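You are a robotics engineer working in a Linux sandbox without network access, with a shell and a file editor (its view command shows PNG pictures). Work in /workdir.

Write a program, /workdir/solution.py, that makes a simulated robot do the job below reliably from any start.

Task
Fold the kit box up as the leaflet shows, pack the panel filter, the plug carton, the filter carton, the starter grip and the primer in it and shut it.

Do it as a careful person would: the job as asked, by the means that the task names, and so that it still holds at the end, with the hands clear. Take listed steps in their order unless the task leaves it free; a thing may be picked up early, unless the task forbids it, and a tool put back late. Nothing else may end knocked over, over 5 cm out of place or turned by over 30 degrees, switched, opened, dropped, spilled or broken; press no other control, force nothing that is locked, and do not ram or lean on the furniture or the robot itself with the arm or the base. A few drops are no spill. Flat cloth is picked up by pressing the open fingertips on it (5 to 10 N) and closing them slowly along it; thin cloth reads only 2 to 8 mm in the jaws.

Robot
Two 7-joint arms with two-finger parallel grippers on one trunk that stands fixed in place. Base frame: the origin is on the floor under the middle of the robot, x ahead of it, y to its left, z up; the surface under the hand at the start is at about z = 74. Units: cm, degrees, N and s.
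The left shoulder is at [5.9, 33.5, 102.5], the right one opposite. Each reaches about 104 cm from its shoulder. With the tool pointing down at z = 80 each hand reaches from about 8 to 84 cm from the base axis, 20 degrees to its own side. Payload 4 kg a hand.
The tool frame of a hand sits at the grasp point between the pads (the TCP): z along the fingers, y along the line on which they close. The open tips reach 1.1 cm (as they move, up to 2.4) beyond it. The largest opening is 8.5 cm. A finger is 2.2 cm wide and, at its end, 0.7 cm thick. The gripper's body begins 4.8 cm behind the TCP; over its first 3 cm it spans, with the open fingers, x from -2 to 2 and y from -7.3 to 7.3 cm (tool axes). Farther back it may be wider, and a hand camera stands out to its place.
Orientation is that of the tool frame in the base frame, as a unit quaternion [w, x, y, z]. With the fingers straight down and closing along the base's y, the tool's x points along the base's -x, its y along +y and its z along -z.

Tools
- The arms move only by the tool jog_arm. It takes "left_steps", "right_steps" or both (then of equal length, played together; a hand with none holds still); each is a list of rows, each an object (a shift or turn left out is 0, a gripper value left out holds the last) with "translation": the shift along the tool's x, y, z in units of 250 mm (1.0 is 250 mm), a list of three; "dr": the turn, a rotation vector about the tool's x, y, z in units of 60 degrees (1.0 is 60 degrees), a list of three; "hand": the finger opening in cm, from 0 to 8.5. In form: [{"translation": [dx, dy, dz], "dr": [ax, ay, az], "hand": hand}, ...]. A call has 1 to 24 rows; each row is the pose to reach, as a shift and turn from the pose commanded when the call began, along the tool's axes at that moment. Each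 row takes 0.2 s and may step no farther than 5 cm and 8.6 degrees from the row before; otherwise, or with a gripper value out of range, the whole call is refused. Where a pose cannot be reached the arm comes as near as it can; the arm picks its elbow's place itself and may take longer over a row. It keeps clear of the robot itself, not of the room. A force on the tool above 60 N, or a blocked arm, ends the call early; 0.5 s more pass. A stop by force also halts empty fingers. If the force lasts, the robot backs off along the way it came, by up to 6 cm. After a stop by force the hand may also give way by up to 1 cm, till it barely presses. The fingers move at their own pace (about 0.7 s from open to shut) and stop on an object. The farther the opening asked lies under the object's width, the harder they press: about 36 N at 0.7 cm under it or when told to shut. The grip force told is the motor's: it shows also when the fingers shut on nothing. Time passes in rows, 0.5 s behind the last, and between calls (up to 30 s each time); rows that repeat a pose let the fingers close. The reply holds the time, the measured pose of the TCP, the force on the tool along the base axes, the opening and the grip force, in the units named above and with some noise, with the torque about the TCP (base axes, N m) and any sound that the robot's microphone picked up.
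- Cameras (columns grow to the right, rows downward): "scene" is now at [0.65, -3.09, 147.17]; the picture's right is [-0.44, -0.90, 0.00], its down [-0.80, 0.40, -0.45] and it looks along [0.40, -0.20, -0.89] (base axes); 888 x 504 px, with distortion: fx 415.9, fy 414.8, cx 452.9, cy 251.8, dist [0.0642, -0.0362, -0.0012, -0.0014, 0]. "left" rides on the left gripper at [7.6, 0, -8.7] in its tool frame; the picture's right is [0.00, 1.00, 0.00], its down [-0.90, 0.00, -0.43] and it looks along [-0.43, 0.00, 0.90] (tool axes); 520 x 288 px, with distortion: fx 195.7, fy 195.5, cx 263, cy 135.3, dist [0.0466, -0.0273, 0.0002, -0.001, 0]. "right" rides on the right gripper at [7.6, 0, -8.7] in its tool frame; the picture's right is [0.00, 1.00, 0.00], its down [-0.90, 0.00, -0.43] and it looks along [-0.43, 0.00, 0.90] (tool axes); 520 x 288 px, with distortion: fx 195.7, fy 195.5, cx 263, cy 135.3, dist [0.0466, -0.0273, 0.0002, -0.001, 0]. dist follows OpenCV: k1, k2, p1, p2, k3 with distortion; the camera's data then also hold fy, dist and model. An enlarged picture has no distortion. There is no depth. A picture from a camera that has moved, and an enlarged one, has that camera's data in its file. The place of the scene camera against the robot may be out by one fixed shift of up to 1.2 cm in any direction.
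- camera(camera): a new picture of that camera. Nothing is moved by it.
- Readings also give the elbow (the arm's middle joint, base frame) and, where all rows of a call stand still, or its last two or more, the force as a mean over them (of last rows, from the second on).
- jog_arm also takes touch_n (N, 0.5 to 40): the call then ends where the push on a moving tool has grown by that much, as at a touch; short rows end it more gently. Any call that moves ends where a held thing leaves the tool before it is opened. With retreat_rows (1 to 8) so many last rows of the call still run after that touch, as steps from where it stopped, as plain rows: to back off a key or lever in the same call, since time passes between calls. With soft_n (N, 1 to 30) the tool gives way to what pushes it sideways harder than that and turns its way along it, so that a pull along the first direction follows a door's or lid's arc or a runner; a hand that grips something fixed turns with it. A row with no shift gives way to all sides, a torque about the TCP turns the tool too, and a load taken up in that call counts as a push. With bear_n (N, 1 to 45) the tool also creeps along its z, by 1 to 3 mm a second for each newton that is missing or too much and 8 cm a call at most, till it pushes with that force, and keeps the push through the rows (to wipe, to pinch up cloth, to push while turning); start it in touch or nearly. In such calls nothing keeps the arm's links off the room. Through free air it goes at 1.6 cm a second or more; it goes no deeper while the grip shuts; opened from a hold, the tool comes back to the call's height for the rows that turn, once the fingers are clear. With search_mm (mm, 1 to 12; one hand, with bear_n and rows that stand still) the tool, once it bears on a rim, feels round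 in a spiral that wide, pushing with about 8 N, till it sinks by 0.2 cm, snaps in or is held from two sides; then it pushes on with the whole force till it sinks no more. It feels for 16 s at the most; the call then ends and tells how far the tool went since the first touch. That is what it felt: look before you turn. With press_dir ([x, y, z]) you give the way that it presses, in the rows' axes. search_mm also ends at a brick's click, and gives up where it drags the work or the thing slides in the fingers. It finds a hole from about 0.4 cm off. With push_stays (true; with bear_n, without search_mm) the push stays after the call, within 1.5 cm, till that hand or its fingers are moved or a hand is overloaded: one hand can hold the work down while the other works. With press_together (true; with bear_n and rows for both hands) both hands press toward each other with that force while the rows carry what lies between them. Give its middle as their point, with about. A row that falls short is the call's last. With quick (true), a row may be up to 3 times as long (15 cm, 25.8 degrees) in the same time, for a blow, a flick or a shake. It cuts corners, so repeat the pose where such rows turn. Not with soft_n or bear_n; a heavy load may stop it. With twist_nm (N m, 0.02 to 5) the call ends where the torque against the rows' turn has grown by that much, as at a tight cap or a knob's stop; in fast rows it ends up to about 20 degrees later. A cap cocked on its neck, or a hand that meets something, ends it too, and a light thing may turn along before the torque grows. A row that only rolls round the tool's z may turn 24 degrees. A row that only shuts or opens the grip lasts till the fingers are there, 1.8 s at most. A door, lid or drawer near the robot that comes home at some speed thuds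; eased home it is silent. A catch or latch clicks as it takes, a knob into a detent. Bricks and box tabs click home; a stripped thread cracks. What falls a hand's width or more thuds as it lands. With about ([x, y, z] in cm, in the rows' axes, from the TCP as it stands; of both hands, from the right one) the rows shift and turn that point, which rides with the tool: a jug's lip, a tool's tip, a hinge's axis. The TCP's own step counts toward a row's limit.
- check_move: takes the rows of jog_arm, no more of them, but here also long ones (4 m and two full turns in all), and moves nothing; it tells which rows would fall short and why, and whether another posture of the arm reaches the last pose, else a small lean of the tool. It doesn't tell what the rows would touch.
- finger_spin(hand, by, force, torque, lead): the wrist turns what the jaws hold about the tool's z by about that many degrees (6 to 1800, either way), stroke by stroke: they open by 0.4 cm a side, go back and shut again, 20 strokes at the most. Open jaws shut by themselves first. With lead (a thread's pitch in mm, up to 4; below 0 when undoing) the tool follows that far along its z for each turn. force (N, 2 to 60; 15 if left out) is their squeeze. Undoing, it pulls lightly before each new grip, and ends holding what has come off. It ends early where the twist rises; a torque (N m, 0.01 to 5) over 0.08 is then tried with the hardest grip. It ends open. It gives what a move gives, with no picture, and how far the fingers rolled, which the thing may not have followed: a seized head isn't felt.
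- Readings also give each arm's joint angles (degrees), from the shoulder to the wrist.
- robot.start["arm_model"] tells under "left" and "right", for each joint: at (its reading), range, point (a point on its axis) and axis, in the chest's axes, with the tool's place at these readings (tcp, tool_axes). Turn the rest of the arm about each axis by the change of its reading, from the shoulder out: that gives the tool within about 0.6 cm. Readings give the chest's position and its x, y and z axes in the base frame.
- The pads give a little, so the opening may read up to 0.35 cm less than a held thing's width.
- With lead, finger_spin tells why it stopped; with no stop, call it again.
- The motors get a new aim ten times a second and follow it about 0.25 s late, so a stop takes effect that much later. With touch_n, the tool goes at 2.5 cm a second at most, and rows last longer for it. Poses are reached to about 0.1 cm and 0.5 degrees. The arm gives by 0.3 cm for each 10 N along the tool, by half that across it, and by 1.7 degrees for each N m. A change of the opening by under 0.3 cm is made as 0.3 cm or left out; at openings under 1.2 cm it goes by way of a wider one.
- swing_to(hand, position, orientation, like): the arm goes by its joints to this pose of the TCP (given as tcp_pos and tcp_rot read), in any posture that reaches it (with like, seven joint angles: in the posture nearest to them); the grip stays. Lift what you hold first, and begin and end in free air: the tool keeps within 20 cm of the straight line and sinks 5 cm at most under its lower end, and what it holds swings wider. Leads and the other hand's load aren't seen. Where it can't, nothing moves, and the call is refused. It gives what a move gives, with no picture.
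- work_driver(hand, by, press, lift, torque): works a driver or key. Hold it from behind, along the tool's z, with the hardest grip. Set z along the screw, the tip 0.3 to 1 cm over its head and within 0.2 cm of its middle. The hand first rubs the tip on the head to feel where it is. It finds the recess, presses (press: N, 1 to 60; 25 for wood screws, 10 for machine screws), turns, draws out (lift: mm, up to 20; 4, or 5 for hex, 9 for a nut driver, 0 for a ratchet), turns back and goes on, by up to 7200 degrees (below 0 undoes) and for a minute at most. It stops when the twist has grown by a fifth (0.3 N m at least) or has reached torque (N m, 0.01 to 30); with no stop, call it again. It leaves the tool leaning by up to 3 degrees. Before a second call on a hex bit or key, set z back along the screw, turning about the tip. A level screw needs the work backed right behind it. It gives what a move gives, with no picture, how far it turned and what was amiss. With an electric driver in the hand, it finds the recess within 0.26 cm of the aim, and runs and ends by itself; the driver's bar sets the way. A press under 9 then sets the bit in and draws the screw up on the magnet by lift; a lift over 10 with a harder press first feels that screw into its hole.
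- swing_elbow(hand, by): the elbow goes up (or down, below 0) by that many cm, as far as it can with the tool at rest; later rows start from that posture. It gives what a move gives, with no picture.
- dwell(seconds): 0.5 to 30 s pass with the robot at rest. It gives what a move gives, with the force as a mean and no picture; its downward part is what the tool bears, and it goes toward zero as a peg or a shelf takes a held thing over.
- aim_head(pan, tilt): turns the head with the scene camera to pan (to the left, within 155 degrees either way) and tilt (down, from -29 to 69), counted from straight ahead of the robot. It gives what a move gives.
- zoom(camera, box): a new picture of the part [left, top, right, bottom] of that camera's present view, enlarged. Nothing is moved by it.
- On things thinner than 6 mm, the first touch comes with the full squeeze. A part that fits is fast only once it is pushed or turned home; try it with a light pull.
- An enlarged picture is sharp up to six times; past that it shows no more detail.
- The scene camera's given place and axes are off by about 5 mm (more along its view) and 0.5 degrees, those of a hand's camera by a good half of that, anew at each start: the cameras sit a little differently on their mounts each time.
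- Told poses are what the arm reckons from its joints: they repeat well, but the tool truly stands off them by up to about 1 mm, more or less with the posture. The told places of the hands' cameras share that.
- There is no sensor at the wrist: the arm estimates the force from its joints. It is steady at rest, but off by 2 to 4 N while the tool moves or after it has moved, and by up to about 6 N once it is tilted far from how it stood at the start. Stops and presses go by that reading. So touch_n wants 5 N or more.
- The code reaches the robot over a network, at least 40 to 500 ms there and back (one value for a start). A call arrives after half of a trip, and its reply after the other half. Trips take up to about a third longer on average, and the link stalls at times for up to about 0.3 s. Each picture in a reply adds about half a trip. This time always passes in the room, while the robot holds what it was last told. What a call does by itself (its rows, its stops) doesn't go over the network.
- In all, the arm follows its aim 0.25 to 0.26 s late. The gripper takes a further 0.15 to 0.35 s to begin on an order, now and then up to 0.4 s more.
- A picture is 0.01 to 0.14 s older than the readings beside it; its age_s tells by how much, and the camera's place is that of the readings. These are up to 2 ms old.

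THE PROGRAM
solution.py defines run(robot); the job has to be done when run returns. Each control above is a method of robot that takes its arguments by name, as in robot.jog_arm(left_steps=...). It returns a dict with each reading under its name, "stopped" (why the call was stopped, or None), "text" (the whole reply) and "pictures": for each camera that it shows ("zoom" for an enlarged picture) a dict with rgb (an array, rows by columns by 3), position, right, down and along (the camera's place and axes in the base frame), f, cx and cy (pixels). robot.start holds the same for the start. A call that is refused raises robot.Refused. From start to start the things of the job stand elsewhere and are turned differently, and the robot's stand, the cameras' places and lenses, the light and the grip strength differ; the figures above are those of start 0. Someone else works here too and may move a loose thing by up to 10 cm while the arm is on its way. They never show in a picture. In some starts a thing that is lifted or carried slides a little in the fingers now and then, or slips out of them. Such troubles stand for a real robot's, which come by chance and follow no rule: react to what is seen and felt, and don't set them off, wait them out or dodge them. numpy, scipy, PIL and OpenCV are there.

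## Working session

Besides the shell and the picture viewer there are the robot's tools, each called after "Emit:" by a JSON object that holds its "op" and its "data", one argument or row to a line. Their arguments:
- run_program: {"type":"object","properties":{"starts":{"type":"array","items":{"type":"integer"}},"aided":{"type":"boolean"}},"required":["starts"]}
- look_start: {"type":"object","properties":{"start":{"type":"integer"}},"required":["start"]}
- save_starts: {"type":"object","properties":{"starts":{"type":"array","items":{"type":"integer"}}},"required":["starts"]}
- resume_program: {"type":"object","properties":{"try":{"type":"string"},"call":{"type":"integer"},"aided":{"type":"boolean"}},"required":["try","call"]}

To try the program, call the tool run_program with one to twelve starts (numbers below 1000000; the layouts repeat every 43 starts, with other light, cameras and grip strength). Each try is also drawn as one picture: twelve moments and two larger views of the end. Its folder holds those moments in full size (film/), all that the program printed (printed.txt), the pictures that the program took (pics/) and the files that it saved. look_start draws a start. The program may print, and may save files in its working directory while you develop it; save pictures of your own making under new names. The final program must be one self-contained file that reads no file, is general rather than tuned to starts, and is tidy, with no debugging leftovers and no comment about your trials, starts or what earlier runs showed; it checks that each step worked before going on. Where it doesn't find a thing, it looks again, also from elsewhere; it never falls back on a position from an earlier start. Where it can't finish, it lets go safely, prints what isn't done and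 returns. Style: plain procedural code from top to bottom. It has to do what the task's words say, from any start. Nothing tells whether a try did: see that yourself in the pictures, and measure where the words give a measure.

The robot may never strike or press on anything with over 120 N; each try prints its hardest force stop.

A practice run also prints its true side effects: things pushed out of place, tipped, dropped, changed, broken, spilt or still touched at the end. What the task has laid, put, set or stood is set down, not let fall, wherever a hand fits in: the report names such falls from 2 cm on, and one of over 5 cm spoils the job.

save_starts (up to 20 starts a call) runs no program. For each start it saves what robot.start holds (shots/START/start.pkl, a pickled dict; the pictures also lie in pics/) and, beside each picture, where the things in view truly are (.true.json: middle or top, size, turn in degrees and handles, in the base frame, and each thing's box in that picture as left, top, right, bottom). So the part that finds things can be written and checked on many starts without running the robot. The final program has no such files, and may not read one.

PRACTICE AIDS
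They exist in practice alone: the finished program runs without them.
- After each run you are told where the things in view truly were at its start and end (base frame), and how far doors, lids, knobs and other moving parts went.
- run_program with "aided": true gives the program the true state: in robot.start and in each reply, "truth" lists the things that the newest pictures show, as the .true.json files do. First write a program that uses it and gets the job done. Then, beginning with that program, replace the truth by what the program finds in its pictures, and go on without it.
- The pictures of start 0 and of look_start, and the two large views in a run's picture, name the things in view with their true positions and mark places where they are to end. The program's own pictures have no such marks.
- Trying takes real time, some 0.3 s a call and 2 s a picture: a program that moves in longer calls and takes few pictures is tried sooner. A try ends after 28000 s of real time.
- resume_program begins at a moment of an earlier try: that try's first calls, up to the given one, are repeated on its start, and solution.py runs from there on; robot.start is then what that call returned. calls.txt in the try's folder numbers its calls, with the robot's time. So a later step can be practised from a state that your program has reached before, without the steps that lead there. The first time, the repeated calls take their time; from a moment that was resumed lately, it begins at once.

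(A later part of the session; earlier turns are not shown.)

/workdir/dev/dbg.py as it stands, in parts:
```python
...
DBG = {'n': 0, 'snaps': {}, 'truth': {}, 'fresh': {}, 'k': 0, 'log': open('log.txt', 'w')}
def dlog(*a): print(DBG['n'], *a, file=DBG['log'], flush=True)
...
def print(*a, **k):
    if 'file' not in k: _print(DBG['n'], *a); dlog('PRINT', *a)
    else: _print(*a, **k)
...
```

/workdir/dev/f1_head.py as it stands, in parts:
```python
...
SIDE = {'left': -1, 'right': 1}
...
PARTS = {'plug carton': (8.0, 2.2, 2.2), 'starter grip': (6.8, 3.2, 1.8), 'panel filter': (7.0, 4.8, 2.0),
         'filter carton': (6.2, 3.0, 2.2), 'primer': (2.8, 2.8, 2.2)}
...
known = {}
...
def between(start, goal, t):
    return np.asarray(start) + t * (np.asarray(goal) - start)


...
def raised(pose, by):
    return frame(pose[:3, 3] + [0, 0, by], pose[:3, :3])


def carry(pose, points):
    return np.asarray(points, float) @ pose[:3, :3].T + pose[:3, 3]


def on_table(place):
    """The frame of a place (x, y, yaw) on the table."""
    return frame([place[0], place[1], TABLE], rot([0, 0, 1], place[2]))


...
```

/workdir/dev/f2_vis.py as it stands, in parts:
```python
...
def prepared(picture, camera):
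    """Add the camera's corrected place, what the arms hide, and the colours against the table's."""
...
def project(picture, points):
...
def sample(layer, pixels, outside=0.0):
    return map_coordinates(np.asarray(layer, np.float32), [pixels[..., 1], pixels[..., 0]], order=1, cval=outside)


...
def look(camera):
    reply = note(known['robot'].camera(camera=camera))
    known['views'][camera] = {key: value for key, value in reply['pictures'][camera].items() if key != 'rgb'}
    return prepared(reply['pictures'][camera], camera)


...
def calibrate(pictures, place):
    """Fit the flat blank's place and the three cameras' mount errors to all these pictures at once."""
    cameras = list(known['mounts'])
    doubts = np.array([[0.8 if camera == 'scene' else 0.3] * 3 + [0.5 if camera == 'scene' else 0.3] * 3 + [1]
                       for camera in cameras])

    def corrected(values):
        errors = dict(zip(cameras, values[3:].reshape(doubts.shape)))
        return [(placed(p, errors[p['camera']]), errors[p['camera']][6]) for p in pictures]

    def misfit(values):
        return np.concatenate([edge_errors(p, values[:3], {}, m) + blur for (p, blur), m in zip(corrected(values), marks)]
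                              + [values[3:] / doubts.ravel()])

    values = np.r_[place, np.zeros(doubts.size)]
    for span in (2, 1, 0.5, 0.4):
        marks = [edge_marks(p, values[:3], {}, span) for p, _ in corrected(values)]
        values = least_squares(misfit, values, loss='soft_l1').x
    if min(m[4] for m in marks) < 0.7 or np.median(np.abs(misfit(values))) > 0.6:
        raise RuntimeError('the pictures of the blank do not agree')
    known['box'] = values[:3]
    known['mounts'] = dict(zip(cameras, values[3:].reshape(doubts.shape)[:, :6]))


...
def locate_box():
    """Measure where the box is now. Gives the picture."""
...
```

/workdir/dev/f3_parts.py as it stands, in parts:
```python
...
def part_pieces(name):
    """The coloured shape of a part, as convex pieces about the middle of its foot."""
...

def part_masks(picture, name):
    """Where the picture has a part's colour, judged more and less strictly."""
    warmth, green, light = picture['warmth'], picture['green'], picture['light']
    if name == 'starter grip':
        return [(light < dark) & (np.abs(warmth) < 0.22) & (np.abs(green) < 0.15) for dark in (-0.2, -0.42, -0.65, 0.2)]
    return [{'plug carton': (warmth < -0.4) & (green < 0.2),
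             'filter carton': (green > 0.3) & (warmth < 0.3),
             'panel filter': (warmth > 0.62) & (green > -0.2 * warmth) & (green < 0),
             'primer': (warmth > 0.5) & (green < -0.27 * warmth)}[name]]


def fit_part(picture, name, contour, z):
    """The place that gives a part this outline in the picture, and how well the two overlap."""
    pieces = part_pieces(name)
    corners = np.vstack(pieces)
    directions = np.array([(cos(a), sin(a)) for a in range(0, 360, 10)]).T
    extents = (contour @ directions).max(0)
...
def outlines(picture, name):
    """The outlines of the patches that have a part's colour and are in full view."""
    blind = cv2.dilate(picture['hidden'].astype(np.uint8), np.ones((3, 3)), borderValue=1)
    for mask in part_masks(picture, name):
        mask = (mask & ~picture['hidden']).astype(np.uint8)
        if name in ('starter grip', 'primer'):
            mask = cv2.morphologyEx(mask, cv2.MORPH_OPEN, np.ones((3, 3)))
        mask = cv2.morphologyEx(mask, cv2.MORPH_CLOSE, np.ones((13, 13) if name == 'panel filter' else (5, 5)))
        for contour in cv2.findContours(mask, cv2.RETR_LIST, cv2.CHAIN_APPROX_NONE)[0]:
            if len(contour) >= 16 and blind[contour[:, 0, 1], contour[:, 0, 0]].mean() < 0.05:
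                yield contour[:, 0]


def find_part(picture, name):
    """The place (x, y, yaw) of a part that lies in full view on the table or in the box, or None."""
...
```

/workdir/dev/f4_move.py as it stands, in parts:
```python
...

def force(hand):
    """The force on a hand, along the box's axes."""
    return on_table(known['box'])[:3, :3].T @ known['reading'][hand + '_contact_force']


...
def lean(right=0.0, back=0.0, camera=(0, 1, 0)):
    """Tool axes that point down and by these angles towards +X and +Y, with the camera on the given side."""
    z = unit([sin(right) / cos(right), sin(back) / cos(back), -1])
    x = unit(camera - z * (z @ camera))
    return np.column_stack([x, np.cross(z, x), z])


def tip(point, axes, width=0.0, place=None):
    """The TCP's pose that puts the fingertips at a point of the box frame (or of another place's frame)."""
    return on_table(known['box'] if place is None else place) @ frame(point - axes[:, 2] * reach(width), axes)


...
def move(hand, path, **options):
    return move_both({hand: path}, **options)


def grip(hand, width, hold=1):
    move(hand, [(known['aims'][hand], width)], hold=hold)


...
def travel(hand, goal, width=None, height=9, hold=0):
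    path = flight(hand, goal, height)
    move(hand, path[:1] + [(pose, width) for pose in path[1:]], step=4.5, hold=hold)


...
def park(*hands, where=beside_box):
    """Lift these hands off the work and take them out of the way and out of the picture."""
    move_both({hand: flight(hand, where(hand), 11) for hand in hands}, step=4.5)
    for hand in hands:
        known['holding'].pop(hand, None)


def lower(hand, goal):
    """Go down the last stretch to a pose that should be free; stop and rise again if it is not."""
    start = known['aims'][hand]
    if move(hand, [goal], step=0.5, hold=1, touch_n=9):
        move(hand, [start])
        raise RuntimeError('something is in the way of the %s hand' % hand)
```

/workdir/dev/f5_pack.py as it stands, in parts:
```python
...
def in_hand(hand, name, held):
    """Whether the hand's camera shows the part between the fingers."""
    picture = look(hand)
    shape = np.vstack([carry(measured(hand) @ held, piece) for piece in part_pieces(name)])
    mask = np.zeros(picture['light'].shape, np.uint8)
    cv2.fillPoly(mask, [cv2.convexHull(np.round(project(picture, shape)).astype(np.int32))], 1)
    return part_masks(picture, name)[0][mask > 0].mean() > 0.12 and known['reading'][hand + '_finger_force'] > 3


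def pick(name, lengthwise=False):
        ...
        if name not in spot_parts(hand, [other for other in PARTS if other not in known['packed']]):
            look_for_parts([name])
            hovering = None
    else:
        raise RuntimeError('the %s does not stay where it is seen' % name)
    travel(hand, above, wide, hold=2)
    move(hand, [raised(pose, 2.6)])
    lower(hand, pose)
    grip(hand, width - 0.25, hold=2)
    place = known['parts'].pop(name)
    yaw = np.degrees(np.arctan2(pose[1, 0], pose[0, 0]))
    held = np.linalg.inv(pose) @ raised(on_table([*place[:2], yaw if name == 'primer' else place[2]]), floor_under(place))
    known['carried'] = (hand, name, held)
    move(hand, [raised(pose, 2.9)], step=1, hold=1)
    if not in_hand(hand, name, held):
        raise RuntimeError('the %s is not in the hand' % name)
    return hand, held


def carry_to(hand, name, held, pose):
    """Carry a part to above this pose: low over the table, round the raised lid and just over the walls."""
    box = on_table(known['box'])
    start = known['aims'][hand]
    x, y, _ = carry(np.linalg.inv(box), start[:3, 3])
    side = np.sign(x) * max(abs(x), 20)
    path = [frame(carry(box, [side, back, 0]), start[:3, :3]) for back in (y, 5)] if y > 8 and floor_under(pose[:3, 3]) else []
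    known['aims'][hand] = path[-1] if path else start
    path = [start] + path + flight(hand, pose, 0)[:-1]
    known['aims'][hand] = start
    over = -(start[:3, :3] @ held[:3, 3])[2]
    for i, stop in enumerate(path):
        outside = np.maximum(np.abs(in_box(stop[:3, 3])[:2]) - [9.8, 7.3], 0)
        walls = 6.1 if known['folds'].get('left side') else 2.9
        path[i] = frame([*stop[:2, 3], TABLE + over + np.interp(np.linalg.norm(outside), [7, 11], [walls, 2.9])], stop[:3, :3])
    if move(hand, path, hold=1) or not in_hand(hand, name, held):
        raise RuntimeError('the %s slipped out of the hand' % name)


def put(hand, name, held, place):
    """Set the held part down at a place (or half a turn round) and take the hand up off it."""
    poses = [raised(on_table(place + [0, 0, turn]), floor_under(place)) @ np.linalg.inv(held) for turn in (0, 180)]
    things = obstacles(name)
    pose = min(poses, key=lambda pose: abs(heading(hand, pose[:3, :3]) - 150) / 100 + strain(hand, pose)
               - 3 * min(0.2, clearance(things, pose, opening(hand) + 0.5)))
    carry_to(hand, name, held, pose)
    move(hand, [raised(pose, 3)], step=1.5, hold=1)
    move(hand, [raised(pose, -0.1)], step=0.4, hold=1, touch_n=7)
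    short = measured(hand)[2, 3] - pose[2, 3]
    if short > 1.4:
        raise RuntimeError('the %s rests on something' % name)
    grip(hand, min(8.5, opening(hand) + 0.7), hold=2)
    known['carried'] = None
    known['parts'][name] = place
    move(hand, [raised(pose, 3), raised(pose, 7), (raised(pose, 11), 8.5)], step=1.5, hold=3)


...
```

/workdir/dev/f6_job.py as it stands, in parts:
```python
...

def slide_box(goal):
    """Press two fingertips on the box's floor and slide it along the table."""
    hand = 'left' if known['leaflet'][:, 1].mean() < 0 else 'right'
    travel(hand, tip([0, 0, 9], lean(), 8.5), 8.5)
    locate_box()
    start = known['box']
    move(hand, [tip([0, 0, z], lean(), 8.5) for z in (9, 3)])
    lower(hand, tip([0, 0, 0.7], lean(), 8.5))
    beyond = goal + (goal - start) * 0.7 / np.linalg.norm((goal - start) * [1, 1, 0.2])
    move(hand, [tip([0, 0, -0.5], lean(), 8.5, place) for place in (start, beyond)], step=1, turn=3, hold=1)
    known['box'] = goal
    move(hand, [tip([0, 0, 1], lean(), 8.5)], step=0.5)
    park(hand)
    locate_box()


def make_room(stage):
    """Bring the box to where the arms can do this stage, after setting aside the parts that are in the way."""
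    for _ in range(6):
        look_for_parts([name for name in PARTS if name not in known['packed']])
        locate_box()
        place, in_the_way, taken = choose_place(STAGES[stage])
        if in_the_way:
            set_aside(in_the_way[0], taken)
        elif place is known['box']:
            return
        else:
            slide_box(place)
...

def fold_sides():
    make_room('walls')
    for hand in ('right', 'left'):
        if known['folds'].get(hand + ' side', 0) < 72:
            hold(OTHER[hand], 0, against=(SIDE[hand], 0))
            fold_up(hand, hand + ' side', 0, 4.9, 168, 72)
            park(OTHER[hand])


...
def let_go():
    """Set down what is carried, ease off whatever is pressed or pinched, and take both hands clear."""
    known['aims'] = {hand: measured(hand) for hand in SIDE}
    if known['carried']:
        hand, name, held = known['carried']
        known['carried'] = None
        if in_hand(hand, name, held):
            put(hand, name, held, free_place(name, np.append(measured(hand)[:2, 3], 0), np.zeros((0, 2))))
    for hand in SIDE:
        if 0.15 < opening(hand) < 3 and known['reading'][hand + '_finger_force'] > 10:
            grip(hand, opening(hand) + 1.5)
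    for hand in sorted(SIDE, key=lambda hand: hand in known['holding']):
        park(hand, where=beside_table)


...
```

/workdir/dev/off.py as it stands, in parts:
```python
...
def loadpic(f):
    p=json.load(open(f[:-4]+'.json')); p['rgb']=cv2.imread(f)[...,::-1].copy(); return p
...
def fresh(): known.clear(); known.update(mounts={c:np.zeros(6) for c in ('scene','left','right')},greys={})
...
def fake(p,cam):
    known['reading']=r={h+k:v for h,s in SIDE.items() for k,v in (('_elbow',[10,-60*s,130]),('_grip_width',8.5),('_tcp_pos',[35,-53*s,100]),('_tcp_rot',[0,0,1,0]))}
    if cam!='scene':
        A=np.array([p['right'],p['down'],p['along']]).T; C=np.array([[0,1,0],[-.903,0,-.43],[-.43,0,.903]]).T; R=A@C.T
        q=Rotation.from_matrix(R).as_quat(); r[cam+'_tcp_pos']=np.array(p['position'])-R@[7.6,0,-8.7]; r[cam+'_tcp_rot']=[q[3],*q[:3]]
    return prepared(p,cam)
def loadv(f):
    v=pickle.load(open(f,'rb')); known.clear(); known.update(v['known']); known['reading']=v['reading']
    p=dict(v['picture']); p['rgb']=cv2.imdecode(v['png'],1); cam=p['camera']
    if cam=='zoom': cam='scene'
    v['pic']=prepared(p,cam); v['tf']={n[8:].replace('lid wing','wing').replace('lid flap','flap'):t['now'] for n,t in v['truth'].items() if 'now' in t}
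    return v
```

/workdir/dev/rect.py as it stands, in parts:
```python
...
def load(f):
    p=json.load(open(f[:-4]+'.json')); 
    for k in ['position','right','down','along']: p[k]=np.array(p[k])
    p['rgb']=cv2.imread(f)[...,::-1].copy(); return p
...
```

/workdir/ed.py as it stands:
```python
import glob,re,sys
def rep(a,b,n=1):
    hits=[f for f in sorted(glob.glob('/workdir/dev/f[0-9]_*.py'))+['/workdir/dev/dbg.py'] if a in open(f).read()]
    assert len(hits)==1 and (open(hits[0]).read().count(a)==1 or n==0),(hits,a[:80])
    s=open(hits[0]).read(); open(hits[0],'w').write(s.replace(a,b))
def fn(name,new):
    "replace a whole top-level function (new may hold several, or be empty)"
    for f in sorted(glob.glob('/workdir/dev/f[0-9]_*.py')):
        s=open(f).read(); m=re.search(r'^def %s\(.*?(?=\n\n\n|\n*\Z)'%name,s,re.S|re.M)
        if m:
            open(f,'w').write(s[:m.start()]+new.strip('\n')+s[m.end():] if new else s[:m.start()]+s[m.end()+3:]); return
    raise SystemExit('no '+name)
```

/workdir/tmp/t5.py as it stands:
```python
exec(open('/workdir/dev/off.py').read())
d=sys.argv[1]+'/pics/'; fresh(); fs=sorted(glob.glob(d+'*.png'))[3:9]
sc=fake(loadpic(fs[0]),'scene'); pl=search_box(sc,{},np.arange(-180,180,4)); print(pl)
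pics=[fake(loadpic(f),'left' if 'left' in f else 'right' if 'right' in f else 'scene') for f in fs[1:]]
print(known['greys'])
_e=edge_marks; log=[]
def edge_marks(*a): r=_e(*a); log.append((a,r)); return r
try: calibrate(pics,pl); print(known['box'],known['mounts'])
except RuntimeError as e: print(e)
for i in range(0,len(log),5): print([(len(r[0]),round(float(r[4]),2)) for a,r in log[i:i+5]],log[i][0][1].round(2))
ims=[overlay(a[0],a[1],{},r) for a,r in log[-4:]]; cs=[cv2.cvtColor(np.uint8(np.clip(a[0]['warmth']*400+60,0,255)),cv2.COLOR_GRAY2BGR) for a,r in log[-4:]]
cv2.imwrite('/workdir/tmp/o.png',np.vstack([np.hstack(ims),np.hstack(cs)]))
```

View /workdir/tmp/o.png

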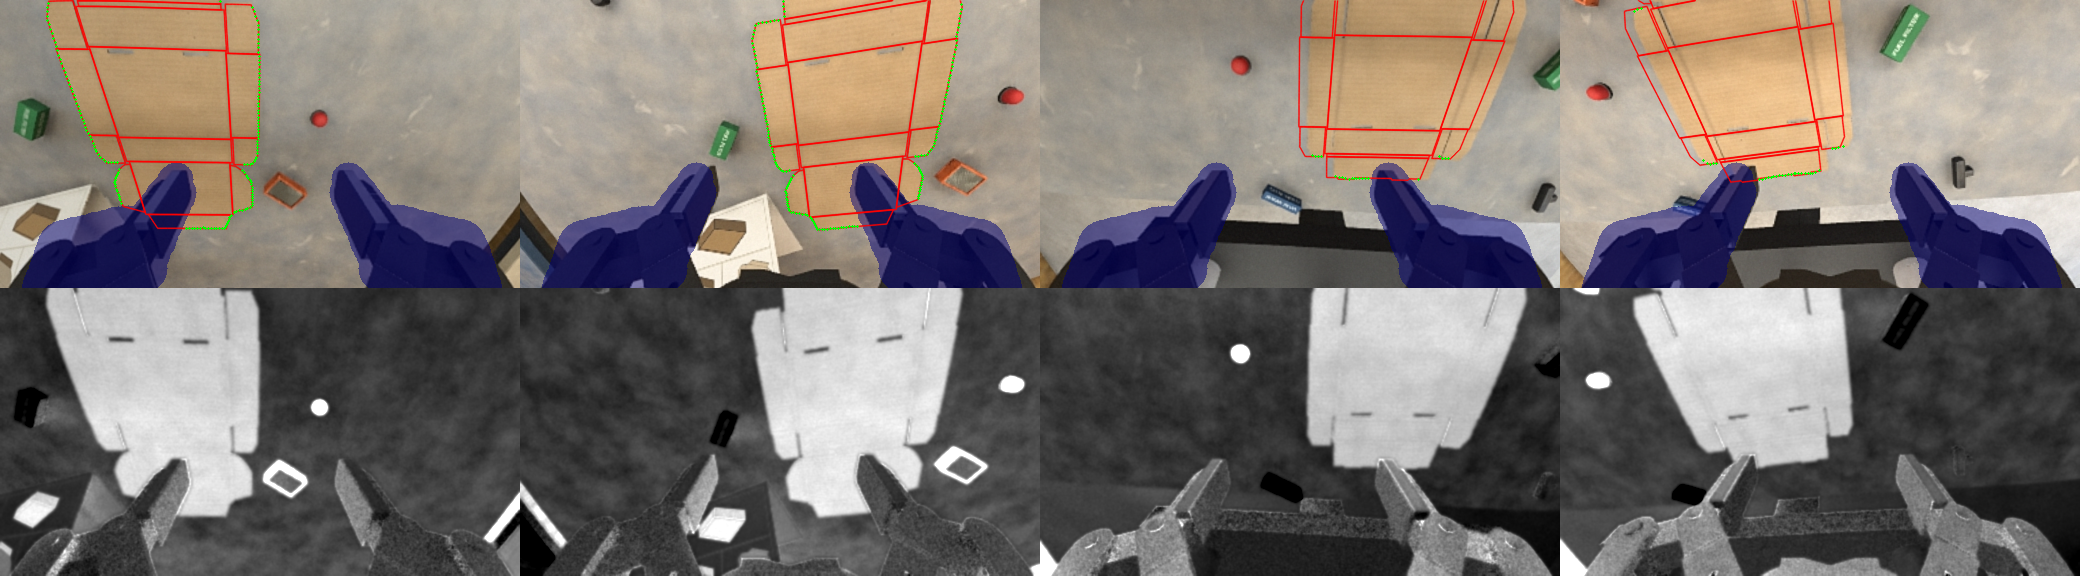

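```bash
cd /workdir; python3 - <<'E'
from ed import *
rep("for span in (2, 1, 0.5, 0.4):","for span in (4, 3, 2, 1, 0.5, 0.4):")
fn('slide_box','''
def slide_box(goal):
    """Slide the box along the table: by its front wall once that stands, else with two fingertips pressed on it."""
    hand = 'left' if known['leaflet'][:, 1].mean() < 0 else 'right'
    axes = lean(camera=(SIDE[hand], 0, 0))
    pinch = known['folds'].get('front wall') == 90
    x, y, z, width = (0, -6.85, 2.6, 3) if pinch else (12.1 * SIDE[hand], 0, 0.7, 8.5)

    def at(up, place=None):
        return tip([x, y, z + up], axes, width, place)

    travel(hand, at(7), width)
    locate_box()
    move(hand, [at(7), at(3)])
    lower(hand, at(0))
    start, known['box'] = known['box'], goal
    if pinch:
        grip(hand, 0.7, hold=2)
        move(hand, [at(0, between(start, goal, t)) for t in (0.25, 0.5, 0.75, 1)], step=1, turn=3, hold=1)
        grip(hand, width)
    else:
        beyond = 1 + 0.6 / np.linalg.norm((goal - start) * [1, 1, 0.2])
        move(hand, [at(-1.2, between(start, goal, t)) for t in np.linspace(0, beyond, 7)], step=1, turn=3, hold=1)
    move(hand, [at(0.5)], step=0.5)
    park(hand)
    locate_box()
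''')
rep("""def fold_sides():
    make_room('walls')
""","""def fold_sides():
    if not any(known['folds'].values()):
        make_room('walls')
""")
E
python3 tmp/t5.py runs/044_start0 | tail -8
cat > dev/c1.py <<'E'
def custom():
    for w in (1.95,1.65,1.35,1.05,0):
        grip('left', w, hold=4); dlog('ORDER',w,known['reading']['left_grip_width'],known['reading']['left_finger_force']); look('left'); dlog(DBG['fresh'].get('plug carton'))
    grip('left',4); move('left',[raised(known['aims']['left'],6)]); look('left')
E
./mk from=044_start13:21:1 with=dev/c1.py
```

```text
        0.05597601]), 'right': array([-0.03432393,  0.26278896,  0.00596349,  0.0670017 , -0.30556787,
       -0.17298501])}
[(185, 0.94), (126, 0.89), (127, 0.89), (116, 0.94), (113, 0.95)] [ 54.  -2. -88.]
[(206, 0.98), (133, 0.9), (147, 0.97), (122, 1.0), (119, 0.98)] [ 55.03  -4.15 -86.49]
[(232, 0.98), (146, 0.96), (157, 0.99), (122, 1.0), (122, 0.98)] [ 55.07  -4.17 -86.57]
[(243, 1.0), (157, 1.0), (164, 1.0), (125, 0.99), (123, 0.98)] [ 55.06  -4.17 -86.57]
[(245, 1.0), (160, 1.0), (166, 1.0), (126, 0.99), (128, 0.99)] [ 55.06  -4.17 -86.56]
[(247, 1.0), (160, 1.0), (167, 1.0), (127, 0.99), (130, 0.99)] [ 55.05  -4.18 -86.56]
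```

Emit:
{"op": "resume_program", "data": {
  "try": "044_start13",
  "call": 21,
  "aided": true
}}

```text
start 13: the program ran to its end; ended at 58 s after 13 calls; force stops 0; side effects: none; picture: runs/045_start13/film.png
truly, at the start (base frame, cm): kit box middle [56.0, -5.2, 74.1], turned -66.0 degrees; panel filter middle [34.1, 18.8, 75.0], turned -38.0 degrees; kit box inside top [56.1, -5.1, 74.3], turned -66.0 degrees; plug carton middle [35.8, 8.9, 75.1], turned 156.0 degrees; filter carton middle [44.6, -36.6, 75.1], turned 49.0 degrees; starter grip middle [33.1, -16.8, 74.9], turned -129.0 degrees; primer middle [49.6, 20.1, 75.1], turned -178.0 degrees; kit box left back ear middle [59.8, 9.7, 74.1], turned to 0.0 degrees (shut 90.0, open 0.0); kit box left side middle [51.0, 5.8, 74.1], turned to 0.0 degrees (shut 90.0, open 0.0); kit box right front ear middle [52.1, -20.3, 74.1], turned to -0.0 degrees (shut 90.0, open 0.0); kit box left lid wing middle [68.8, 12.7, 74.1], turned to 0.0 degrees (shut 90.0, open 0.0); kit box left front ear middle [42.1, 1.8, 74.1], turned to -0.0 degrees (shut 90.0, open 0.0); kit box inner wall middle [42.2, -11.4, 74.1], turned to -0.0 degrees (shut 90.0, open 0.0); kit box wall top middle [44.7, -10.3, 74.1], turned to -0.0 degrees (shut 90.0, open 0.0); kit box right side middle [61.0, -16.3, 74.1], turned to 0.0 degrees (shut 90.0, open 0.0); kit box front wall middle [47.2, -9.2, 74.1], turned to -0.0 degrees (shut 90.0, open 0.0)
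truly, at the end (base frame, cm): kit box middle [56.0, -5.2, 74.1], turned -66.0 degrees; panel filter middle [34.1, 18.8, 75.0], turned -38.0 degrees; kit box inside top [56.1, -5.1, 74.3], turned -66.0 degrees; plug carton middle [35.8, 8.9, 75.1], turned 155.0 degrees; filter carton middle [44.6, -36.6, 75.1], turned 49.0 degrees; starter grip middle [33.1, -16.8, 74.9], turned -129.0 degrees; primer middle [49.6, 20.1, 75.1], turned -178.0 degrees; kit box left front ear middle [42.1, 1.8, 74.1], turned to -0.0 degrees (shut 90.0, open 0.0); kit box left side middle [51.0, 5.8, 74.1], turned to 0.0 degrees (shut 90.0, open 0.0); kit box wall top middle [44.7, -10.3, 74.1], turned to -0.0 degrees (shut 90.0, open 0.0); kit box inner wall middle [42.2, -11.4, 74.1], turned to -0.0 degrees (shut 90.0, open 0.0); kit box front wall middle [47.2, -9.2, 74.1], turned to -0.0 degrees (shut 90.0, open 0.0); kit box back wall middle [64.8, -1.3, 74.1], turned to -0.0 degrees (shut 90.0, open 0.0); kit box right front ear middle [52.1, -20.3, 74.1], turned to -0.0 degrees (shut 90.0, open 0.0); kit box right side middle [61.0, -16.3, 74.1], turned to 0.0 degrees (shut 90.0, open 0.0); kit box lid middle [73.1, 2.5, 74.1], turned to 0.0 degrees (shut 90.0, open 0.0)
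truly, parts that move: kit box left back ear turns from 90 (shut) to 0 (open) degrees: 0 at the start, 0 to 0 on the way, 0 at the end; kit box left side turns from 90 (shut) to 0 (open) degrees: 0 at the start, 0 to 0 on the way, 0 at the end; kit box right front ear turns from 90 (shut) to 0 (open) degrees: -0 at the start, -0 to -0 on the way, -0 at the end; kit box left lid wing turns from 90 (shut) to 0 (open) degrees: 0 at the start, 0 to 0 on the way, 0 at the end; kit box left front ear turns from 90 (shut) to 0 (open) degrees: -0 at the start, -0 to -0 on the way, -0 at the end; kit box inner wall turns from 90 (shut) to 0 (open) degrees: -0 at the start, -0 to -0 on the way, -0 at the end; kit box wall top turns from 90 (shut) to 0 (open) degrees: -0 at the start, -0 to -0 on the way, -0 at the end; kit box right side turns from 90 (shut) to 0 (open) degrees: 0 at the start, 0 to 0 on the way, 0 at the end
34 end t=57
```

```bash
cd /workdir; grep -v '   \. ' runs/045*/log.txt | cut -c1-330
```

```text
22 ORDER 1.95 2.2 3.3
23 {'name': 'plug carton', 'centre': [35.8, 8.9, 75.1], 'size': [8.0, 2.2, 2.2], 'yaw': 155.0, 'tilt': 0, 'foot_top_z': [74.0, 76.2]}
24 ORDER 1.65 2.16 11.5
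25 {'name': 'plug carton', 'centre': [35.8, 8.9, 75.1], 'size': [8.0, 2.2, 2.2], 'yaw': 155.0, 'tilt': 0, 'foot_top_z': [74.0, 76.2]}
26 ORDER 1.35 2.16 19.3
27 {'name': 'plug carton', 'centre': [35.8, 8.9, 75.1], 'size': [8.0, 2.2, 2.2], 'yaw': 155.0, 'tilt': 0, 'foot_top_z': [74.0, 76.2]}
28 ORDER 1.05 2.16 19.6
29 {'name': 'plug carton', 'centre': [35.8, 8.9, 75.1], 'size': [8.0, 2.2, 2.2], 'yaw': 155.0, 'tilt': 0, 'foot_top_z': [74.0, 76.2]}
30 ORDER 0 2.16 19.5
31 {'name': 'plug carton', 'centre': [35.8, 8.9, 75.1], 'size': [8.0, 2.2, 2.2], 'yaw': 155.0, 'tilt': 0, 'foot_top_z': [74.0, 76.2]}
34 PRINT end t=57
```

```bash
cd /workdir; cat tmp/t2.py; cat > tmp/t6.py <<'E'
# part finder on all saved samples
exec(open('/workdir/dev/off.py').read())
import os
names=[n for n in PARTS if len(sys.argv)<2 or any(a in n for a in sys.argv[1].split(','))]
def samples():
    for s in range(20):
        fresh(); known['box']=np.array([200,0,0.]); f=glob.glob(f'/workdir/shots/{s}/pics/*scene.png')[0]
        p=fake(loadpic(f),'scene'); p['hidden'][:]=False
        st=pickle.load(open(f'/workdir/shots/{s}/start.pkl','rb')); known['reading']=st; p=prepared(loadpic(f),'scene')
        t=json.load(open(f[:-4]+'.true.json')); t=t if isinstance(t,list) else t.get('things',t)
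        yield f'shot{s}',p,{x['name']:x for x in t},False
    seen=set()
    for f in sorted(glob.glob('/workdir/runs/*/v*_parts.pkl')):
        v=loadv(f); key=(f.split('_start')[1].split('/')[0],v['pic']['camera'],tuple(np.round(v['pic']['eye']/2)),tuple(np.round(v['pic']['along'],1)),len(known['packed']))
        if key in seen or not v['truth']: continue
        seen.add(key); yield f[14:-10],v['pic'],v['truth'],True
stat={}
for tag,p,tr,cal in samples():
    for n in names:
        t=tr.get(n); r=find_part(p,n); cam='scene' if p['camera']=='scene' else 'hand'
        if t is None:
            if r is not None and cal: print(tag,n,'FALSE?',r.round(1))
            continue
        pts=project(p,carry(on_table([*t['centre'][:2],t['yaw']]),np.vstack(part_pieces(n)))); vis=sample(p['hidden'],pts,1).max()==0
        if r is None:
            if vis: print(tag,cam,n,'miss',t['centre'],pts.mean(0).round()); stat.setdefault((n,cam,'miss'),[]).append(1)
            continue
        e=np.linalg.norm(r[:2]-t['centre'][:2]); a=0 if n=='primer' else abs((r[2]-t['yaw']+90)%180-90)
        if cal: stat.setdefault((n,cam,'e'),[]).append(e); stat.setdefault((n,cam,'a'),[]).append(a)
        if e>(0.5 if cal else 2.6) or a>7: print(tag,cam,n,'err',round(e,2),round(a,1),'vis',vis)
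for k,x in sorted(stat.items()): print(k,len(x),np.round(np.percentile(x,[50,90,100]),2))
E
time python3 tmp/t6.py
```

```text
exec(open('/workdir/dev/off.py').read())
tiles=[]
for s in range(20):
    fresh(); st=pickle.load(open(f'shots/{s}/start.pkl','rb')); known['reading']=st
    T={t['name']:t for f in glob.glob(f'shots/{s}/**/*.true.json',recursive=True) for t in (lambda j:j if isinstance(j,list) else j['things'])(json.load(open(f)))}
    out=f'{s:2d}'
    for cam in ('scene','left','right'):
        p=prepared(st['pictures'][cam],cam); out+=' |'
        for n in PARTS:
            pl=find_part(p,n)
            if pl is None: out+=' -'; continue
            if n not in T: out+=f' {n[:2]}?{pl.round(0)}'; continue
            m=360 if n=='starter grip' else 180
            out+=f" {n[:2]}{np.linalg.norm(pl[:2]-T[n]['centre'][:2]):.1f}"+('' if n=='primer' else f"/{(pl[2]-T[n]['yaw']+m/2)%m-m/2:.0f}")
        if cam=='scene':
            L=find_leaflet(p); b=T['kit box']; B=on_table([*b['centre'][:2],b['yaw']]); Lb=carry(np.linalg.inv(B),at_height(L,74))[:,:2]
            im=np.full((300,350,3),255,np.uint8); px=lambda P: np.round(np.column_stack([175-P[:,1]*2.5,300-(P[:,0]-10)*3])).astype(np.int32)*1
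            px=lambda P: np.round(np.column_stack([175-P[:,1]*3,300-(P[:,0]-10)*3])).astype(np.int32)
            for pan in PANELS.values(): cv2.polylines(im,[px(carry(B,at_height(pan[3],0)))],True,(0,100,200))
            for q in px(L): cv2.circle(im,tuple(map(int,q)),1,(0,0,0),-1)
            for n in PARTS:
                if n in T: cv2.fillPoly(im,[cv2.convexHull(px(carry(on_table([*T[n]['centre'][:2],T[n]['yaw']]),np.vstack(part_pieces(n)))))],(200,0,0))
            cv2.putText(im,str(s),(4,290),0,.7,(0,0,255),2); cv2.rectangle(im,(0,0),(349,299),(99,99,99)); tiles.append(im)
    print(out)
cv2.imwrite('tmp/m1.png',np.vstack([np.hstack(tiles[i:i+5]) for i in range(0,20,5)]))
shot1 scene plug carton miss [74.6, 29.0, 75.1] [379. 180.]
shot3 scene panel filter miss [48.1, 30.2, 75.0] [342. 252.]
shot9 scene panel filter miss [45.0, 30.7, 75.0] [402. 156.]
shot10 scene panel filter miss [47.4, 31.4, 75.0] [336. 258.]
shot11 scene panel filter miss [43.2, 51.1, 75.0] [302. 236.]
shot14 scene starter grip err 2.6 1.0 vis True
shot17 scene plug carton miss [72.1, 25.9, 75.1] [326. 186.]
shot17 scene panel filter miss [38.3, -9.4, 75.0] [480. 295.]
shot18 scene panel filter miss [74.6, 24.7, 75.0] [444. 169.]
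shot19 scene panel filter miss [32.9, 31.7, 75.0] [316. 290.]
043_start6/v290_5 hand starter grip miss [49.0, -7.0, 75.2] [ 42. 184.]
044_start13/v018_4 hand panel filter err 0.59 8.8 vis False
044_start13/v031_6 scene plug carton miss [33.0, 48.0, 98.0] [360. 224.]
044_start13/v033_7 scene plug carton miss [33.0, 48.0, 98.0] [ 84. 468.]
044_start13/v033_7 scene starter grip err 0.51 0.1 vis True
044_start13/v033_7 scene panel filter err 0.69 1.6 vis True
044_start13/v033_7 scene filter carton err 0.62 3.3 vis True
044_start13/v033_7 scene primer err 0.7 0 vis True
044_start3/v013_1 scene panel filter miss [48.1, 30.2, 75.0] [301. 277.]
044_start3/v015_2 scene plug carton err 0.56 0.1 vis True
044_start3/v015_2 scene starter grip err 0.58 0.3 vis True
044_start3/v015_2 scene panel filter miss [48.1, 30.2, 75.0] [452. 206.]
044_start3/v015_2 scene filter carton err 0.51 2.0 vis True
044_start3/v023_5 scene plug carton err 0.53 0.5 vis True
044_start3/v023_5 scene starter grip err 0.57 0.6 vis True
044_start3/v023_5 scene panel filter miss [48.1, 30.2, 75.0] [452. 205.]
044_start3/v023_5 scene filter carton err 0.51 2.0 vis True
('filter carton', 'hand', 'a') 4 [0.21 0.4  0.48]
('filter carton', 'hand', 'e') 4 [0.15 0.27 0.29]
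('filter carton', 'scene', 'a') 8 [1.78 2.82 3.33]
('filter carton', 'scene', 'e') 8 [0.32 0.54 0.62]
('panel filter', 'hand', 'a') 6 [0.52 4.81 8.83]
('panel filter', 'hand', 'e') 6 [0.12 0.41 0.59]
('panel filter', 'scene', 'a') 5 [0.8  1.3  1.62]
('panel filter', 'scene', 'e') 5 [0.35 0.59 0.69]
('panel filter', 'scene', 'miss') 10 [1. 1. 1.]
('plug carton', 'hand', 'a') 4 [0.43 0.7  0.77]
('plug carton', 'hand', 'e') 4 [0.17 0.19 0.19]
('plug carton', 'scene', 'a') 6 [0.63 1.2  1.54]
('plug carton', 'scene', 'e') 6 [0.29 0.54 0.56]
('plug carton', 'scene', 'miss') 4 [1. 1. 1.]
('primer', 'hand', 'a') 6 [0. 0. 0.]
('primer', 'hand', 'e') 6 [0.1  0.16 0.18]
('primer', 'scene', 'a') 8 [0. 0. 0.]
('primer', 'scene', 'e') 8 [0.41 0.53 0.7 ]
('starter grip', 'hand', 'a') 7 [1.03 2.13 2.37]
('starter grip', 'hand', 'e') 7 [0.23 0.35 0.47]
('starter grip', 'hand', 'miss') 1 [1. 1. 1.]
('starter grip', 'scene', 'a') 8 [0.57 1.34 1.89]
('starter grip', 'scene', 'e') 8 [0.46 0.58 0.58]
real	0m19.503s
user	0m19.333s
sys	0m0.248s
```

```bash
cd /workdir; cat > tmp/t7.py <<'E'
exec(open('/workdir/dev/off.py').read())
T=[]
for s,n,u,v in [(1,'plug carton',379,180),(17,'plug carton',326,186),(3,'panel filter',342,252),(9,'panel filter',402,156),(17,'panel filter',480,295),(18,'panel filter',444,169),(19,'panel filter',316,290)]:
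    fresh(); known['box']=np.array([200,0,0.]); st=pickle.load(open(f'/workdir/shots/{s}/start.pkl','rb')); known['reading']=st; p=prepared(st['pictures']['scene'],'scene')
    sl=np.s_[v-30:v+30,u-30:u+30]; g=lambda a: cv2.cvtColor(np.uint8(np.clip(a,0,255)),cv2.COLOR_GRAY2BGR)
    T.append(cv2.resize(np.vstack([p['rgb'][sl][...,::-1],g(p['warmth'][sl]*120+120),g(p['green'][sl]*400+120),g(part_masks(p,n)[0][sl]*255)]),None,fx=3.5,fy=3.5,interpolation=cv2.INTER_NEAREST))
cv2.imwrite('/workdir/tmp/o.png',np.hstack(T))
E
python3 tmp/t7.py
```

```text
(no output)
```

View /workdir/tmp/o.png

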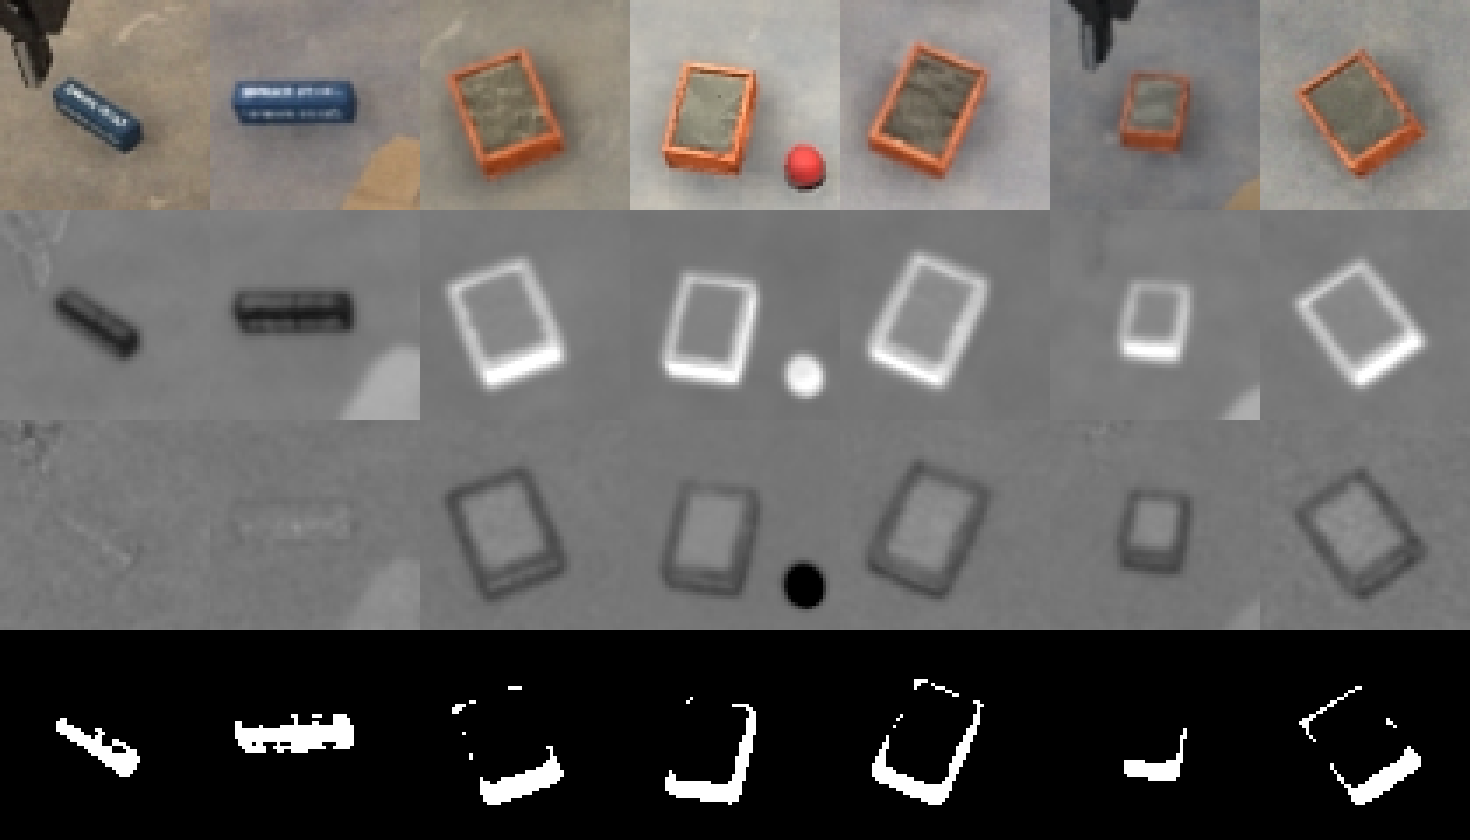

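```bash
cd /workdir; python3 - <<'E'
from ed import *
fn('part_masks','''
def part_masks(picture, name):
    """Where the picture has a part's colour, judged more and less strictly."""
    warmth, green, light = picture['warmth'], picture['green'], picture['light']
    red = (warmth > 0.5) & (green < -0.27 * warmth) & (green < -0.2)
    if name == 'primer':
        return [red]
    if name == 'plug carton':
        return [(warmth < -least) & (green < 0.2) for least in (0.4, 0.22)]
    if name == 'filter carton':
        return [(green > least) & (warmth < 0.3) for least in (0.3, 0.17)]
    if name == 'starter grip':
        return [(light < most) & (np.abs(warmth) < 0.22) & (np.abs(green) < 0.15) for most in (-0.2, -0.42, -0.65, 0.2)]
    near_red = cv2.dilate(cv2.morphologyEx(red.astype(np.uint8), cv2.MORPH_OPEN, np.ones((3, 3))), np.ones((7, 7))) > 0
    return [(warmth > least) & (green < -0.03) & ~near_red for least in (0.62, 0.45, 0.3)]
''')
rep("np.ones((13, 13) if name == 'panel filter' else (5, 5))","np.ones((5, 5))")
E
time python3 tmp/t6.py | grep -v 'err 0.[567]'
```

```text
shot14 scene starter grip err 2.6 1.0 vis True
043_start6/v290_5 hand starter grip miss [49.0, -7.0, 75.2] [ 42. 184.]
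044_start13/v031_6 scene plug carton miss [33.0, 48.0, 98.0] [360. 224.]
044_start13/v033_7 scene plug carton miss [33.0, 48.0, 98.0] [ 84. 468.]
('filter carton', 'hand', 'a') 4 [0.37 0.5  0.5 ]
('filter carton', 'hand', 'e') 4 [0.16 0.26 0.27]
('filter carton', 'scene', 'a') 8 [1.4  2.25 2.61]
('filter carton', 'scene', 'e') 8 [0.32 0.56 0.67]
('panel filter', 'hand', 'a') 6 [ 0.4   5.74 10.71]
('panel filter', 'hand', 'e') 6 [0.14 0.41 0.58]
('panel filter', 'scene', 'a') 8 [0.71 1.32 1.4 ]
('panel filter', 'scene', 'e') 8 [0.37 0.53 0.71]
('plug carton', 'hand', 'a') 4 [0.39 0.72 0.78]
('plug carton', 'hand', 'e') 4 [0.16 0.18 0.18]
('plug carton', 'scene', 'a') 6 [0.41 0.55 0.67]
('plug carton', 'scene', 'e') 6 [0.29 0.55 0.56]
('plug carton', 'scene', 'miss') 2 [1. 1. 1.]
('primer', 'hand', 'a') 6 [0. 0. 0.]
('primer', 'hand', 'e') 6 [0.1  0.16 0.18]
('primer', 'scene', 'a') 8 [0. 0. 0.]
('primer', 'scene', 'e') 8 [0.42 0.55 0.7 ]
('starter grip', 'hand', 'a') 7 [1.03 2.13 2.37]
('starter grip', 'hand', 'e') 7 [0.23 0.35 0.47]
('starter grip', 'hand', 'miss') 1 [1. 1. 1.]
('starter grip', 'scene', 'a') 8 [0.57 1.34 1.89]
('starter grip', 'scene', 'e') 8 [0.46 0.58 0.58]
real	0m21.730s
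user	0m21.816s
sys	0m0.200s
```

```bash
cd /workdir; python3 - <<'E'
from ed import *
rep("""    grip(hand, width - 0.25, hold=2)
""","""    grip(hand, width - 0.25, hold=2)
    if squeeze(hand) < 5:
        grip(hand, width - 0.55, hold=2)
""")
rep("""def force(hand):""","""def squeeze(hand):
    return known['reading'][hand + '_finger_force']


def force(hand):""")
rep(" > 0.12 and known['reading'][hand + '_finger_force'] > 3"," > 0.12 and squeeze(hand) > 2")
rep("if move(hand, path, hold=1) or not in_hand(hand, name, held):","if move(hand, path, hold=1) or squeeze(hand) < 2:")
rep("""        known['carried'] = None
        if in_hand(hand, name, held):
""","""        known['carried'] = None
        if squeeze(hand) > 1.5:
""")
rep("known['reading'][hand + '_finger_force'] > 10","squeeze(hand) > 10")
rep("""    move(hand, [raised(pose, 3)], step=1.5, hold=1)
""","""    move(hand, [raised(pose, 3)], step=1.5, hold=1)
""")
E
./mk tries=2
```

```text
(no output)
```

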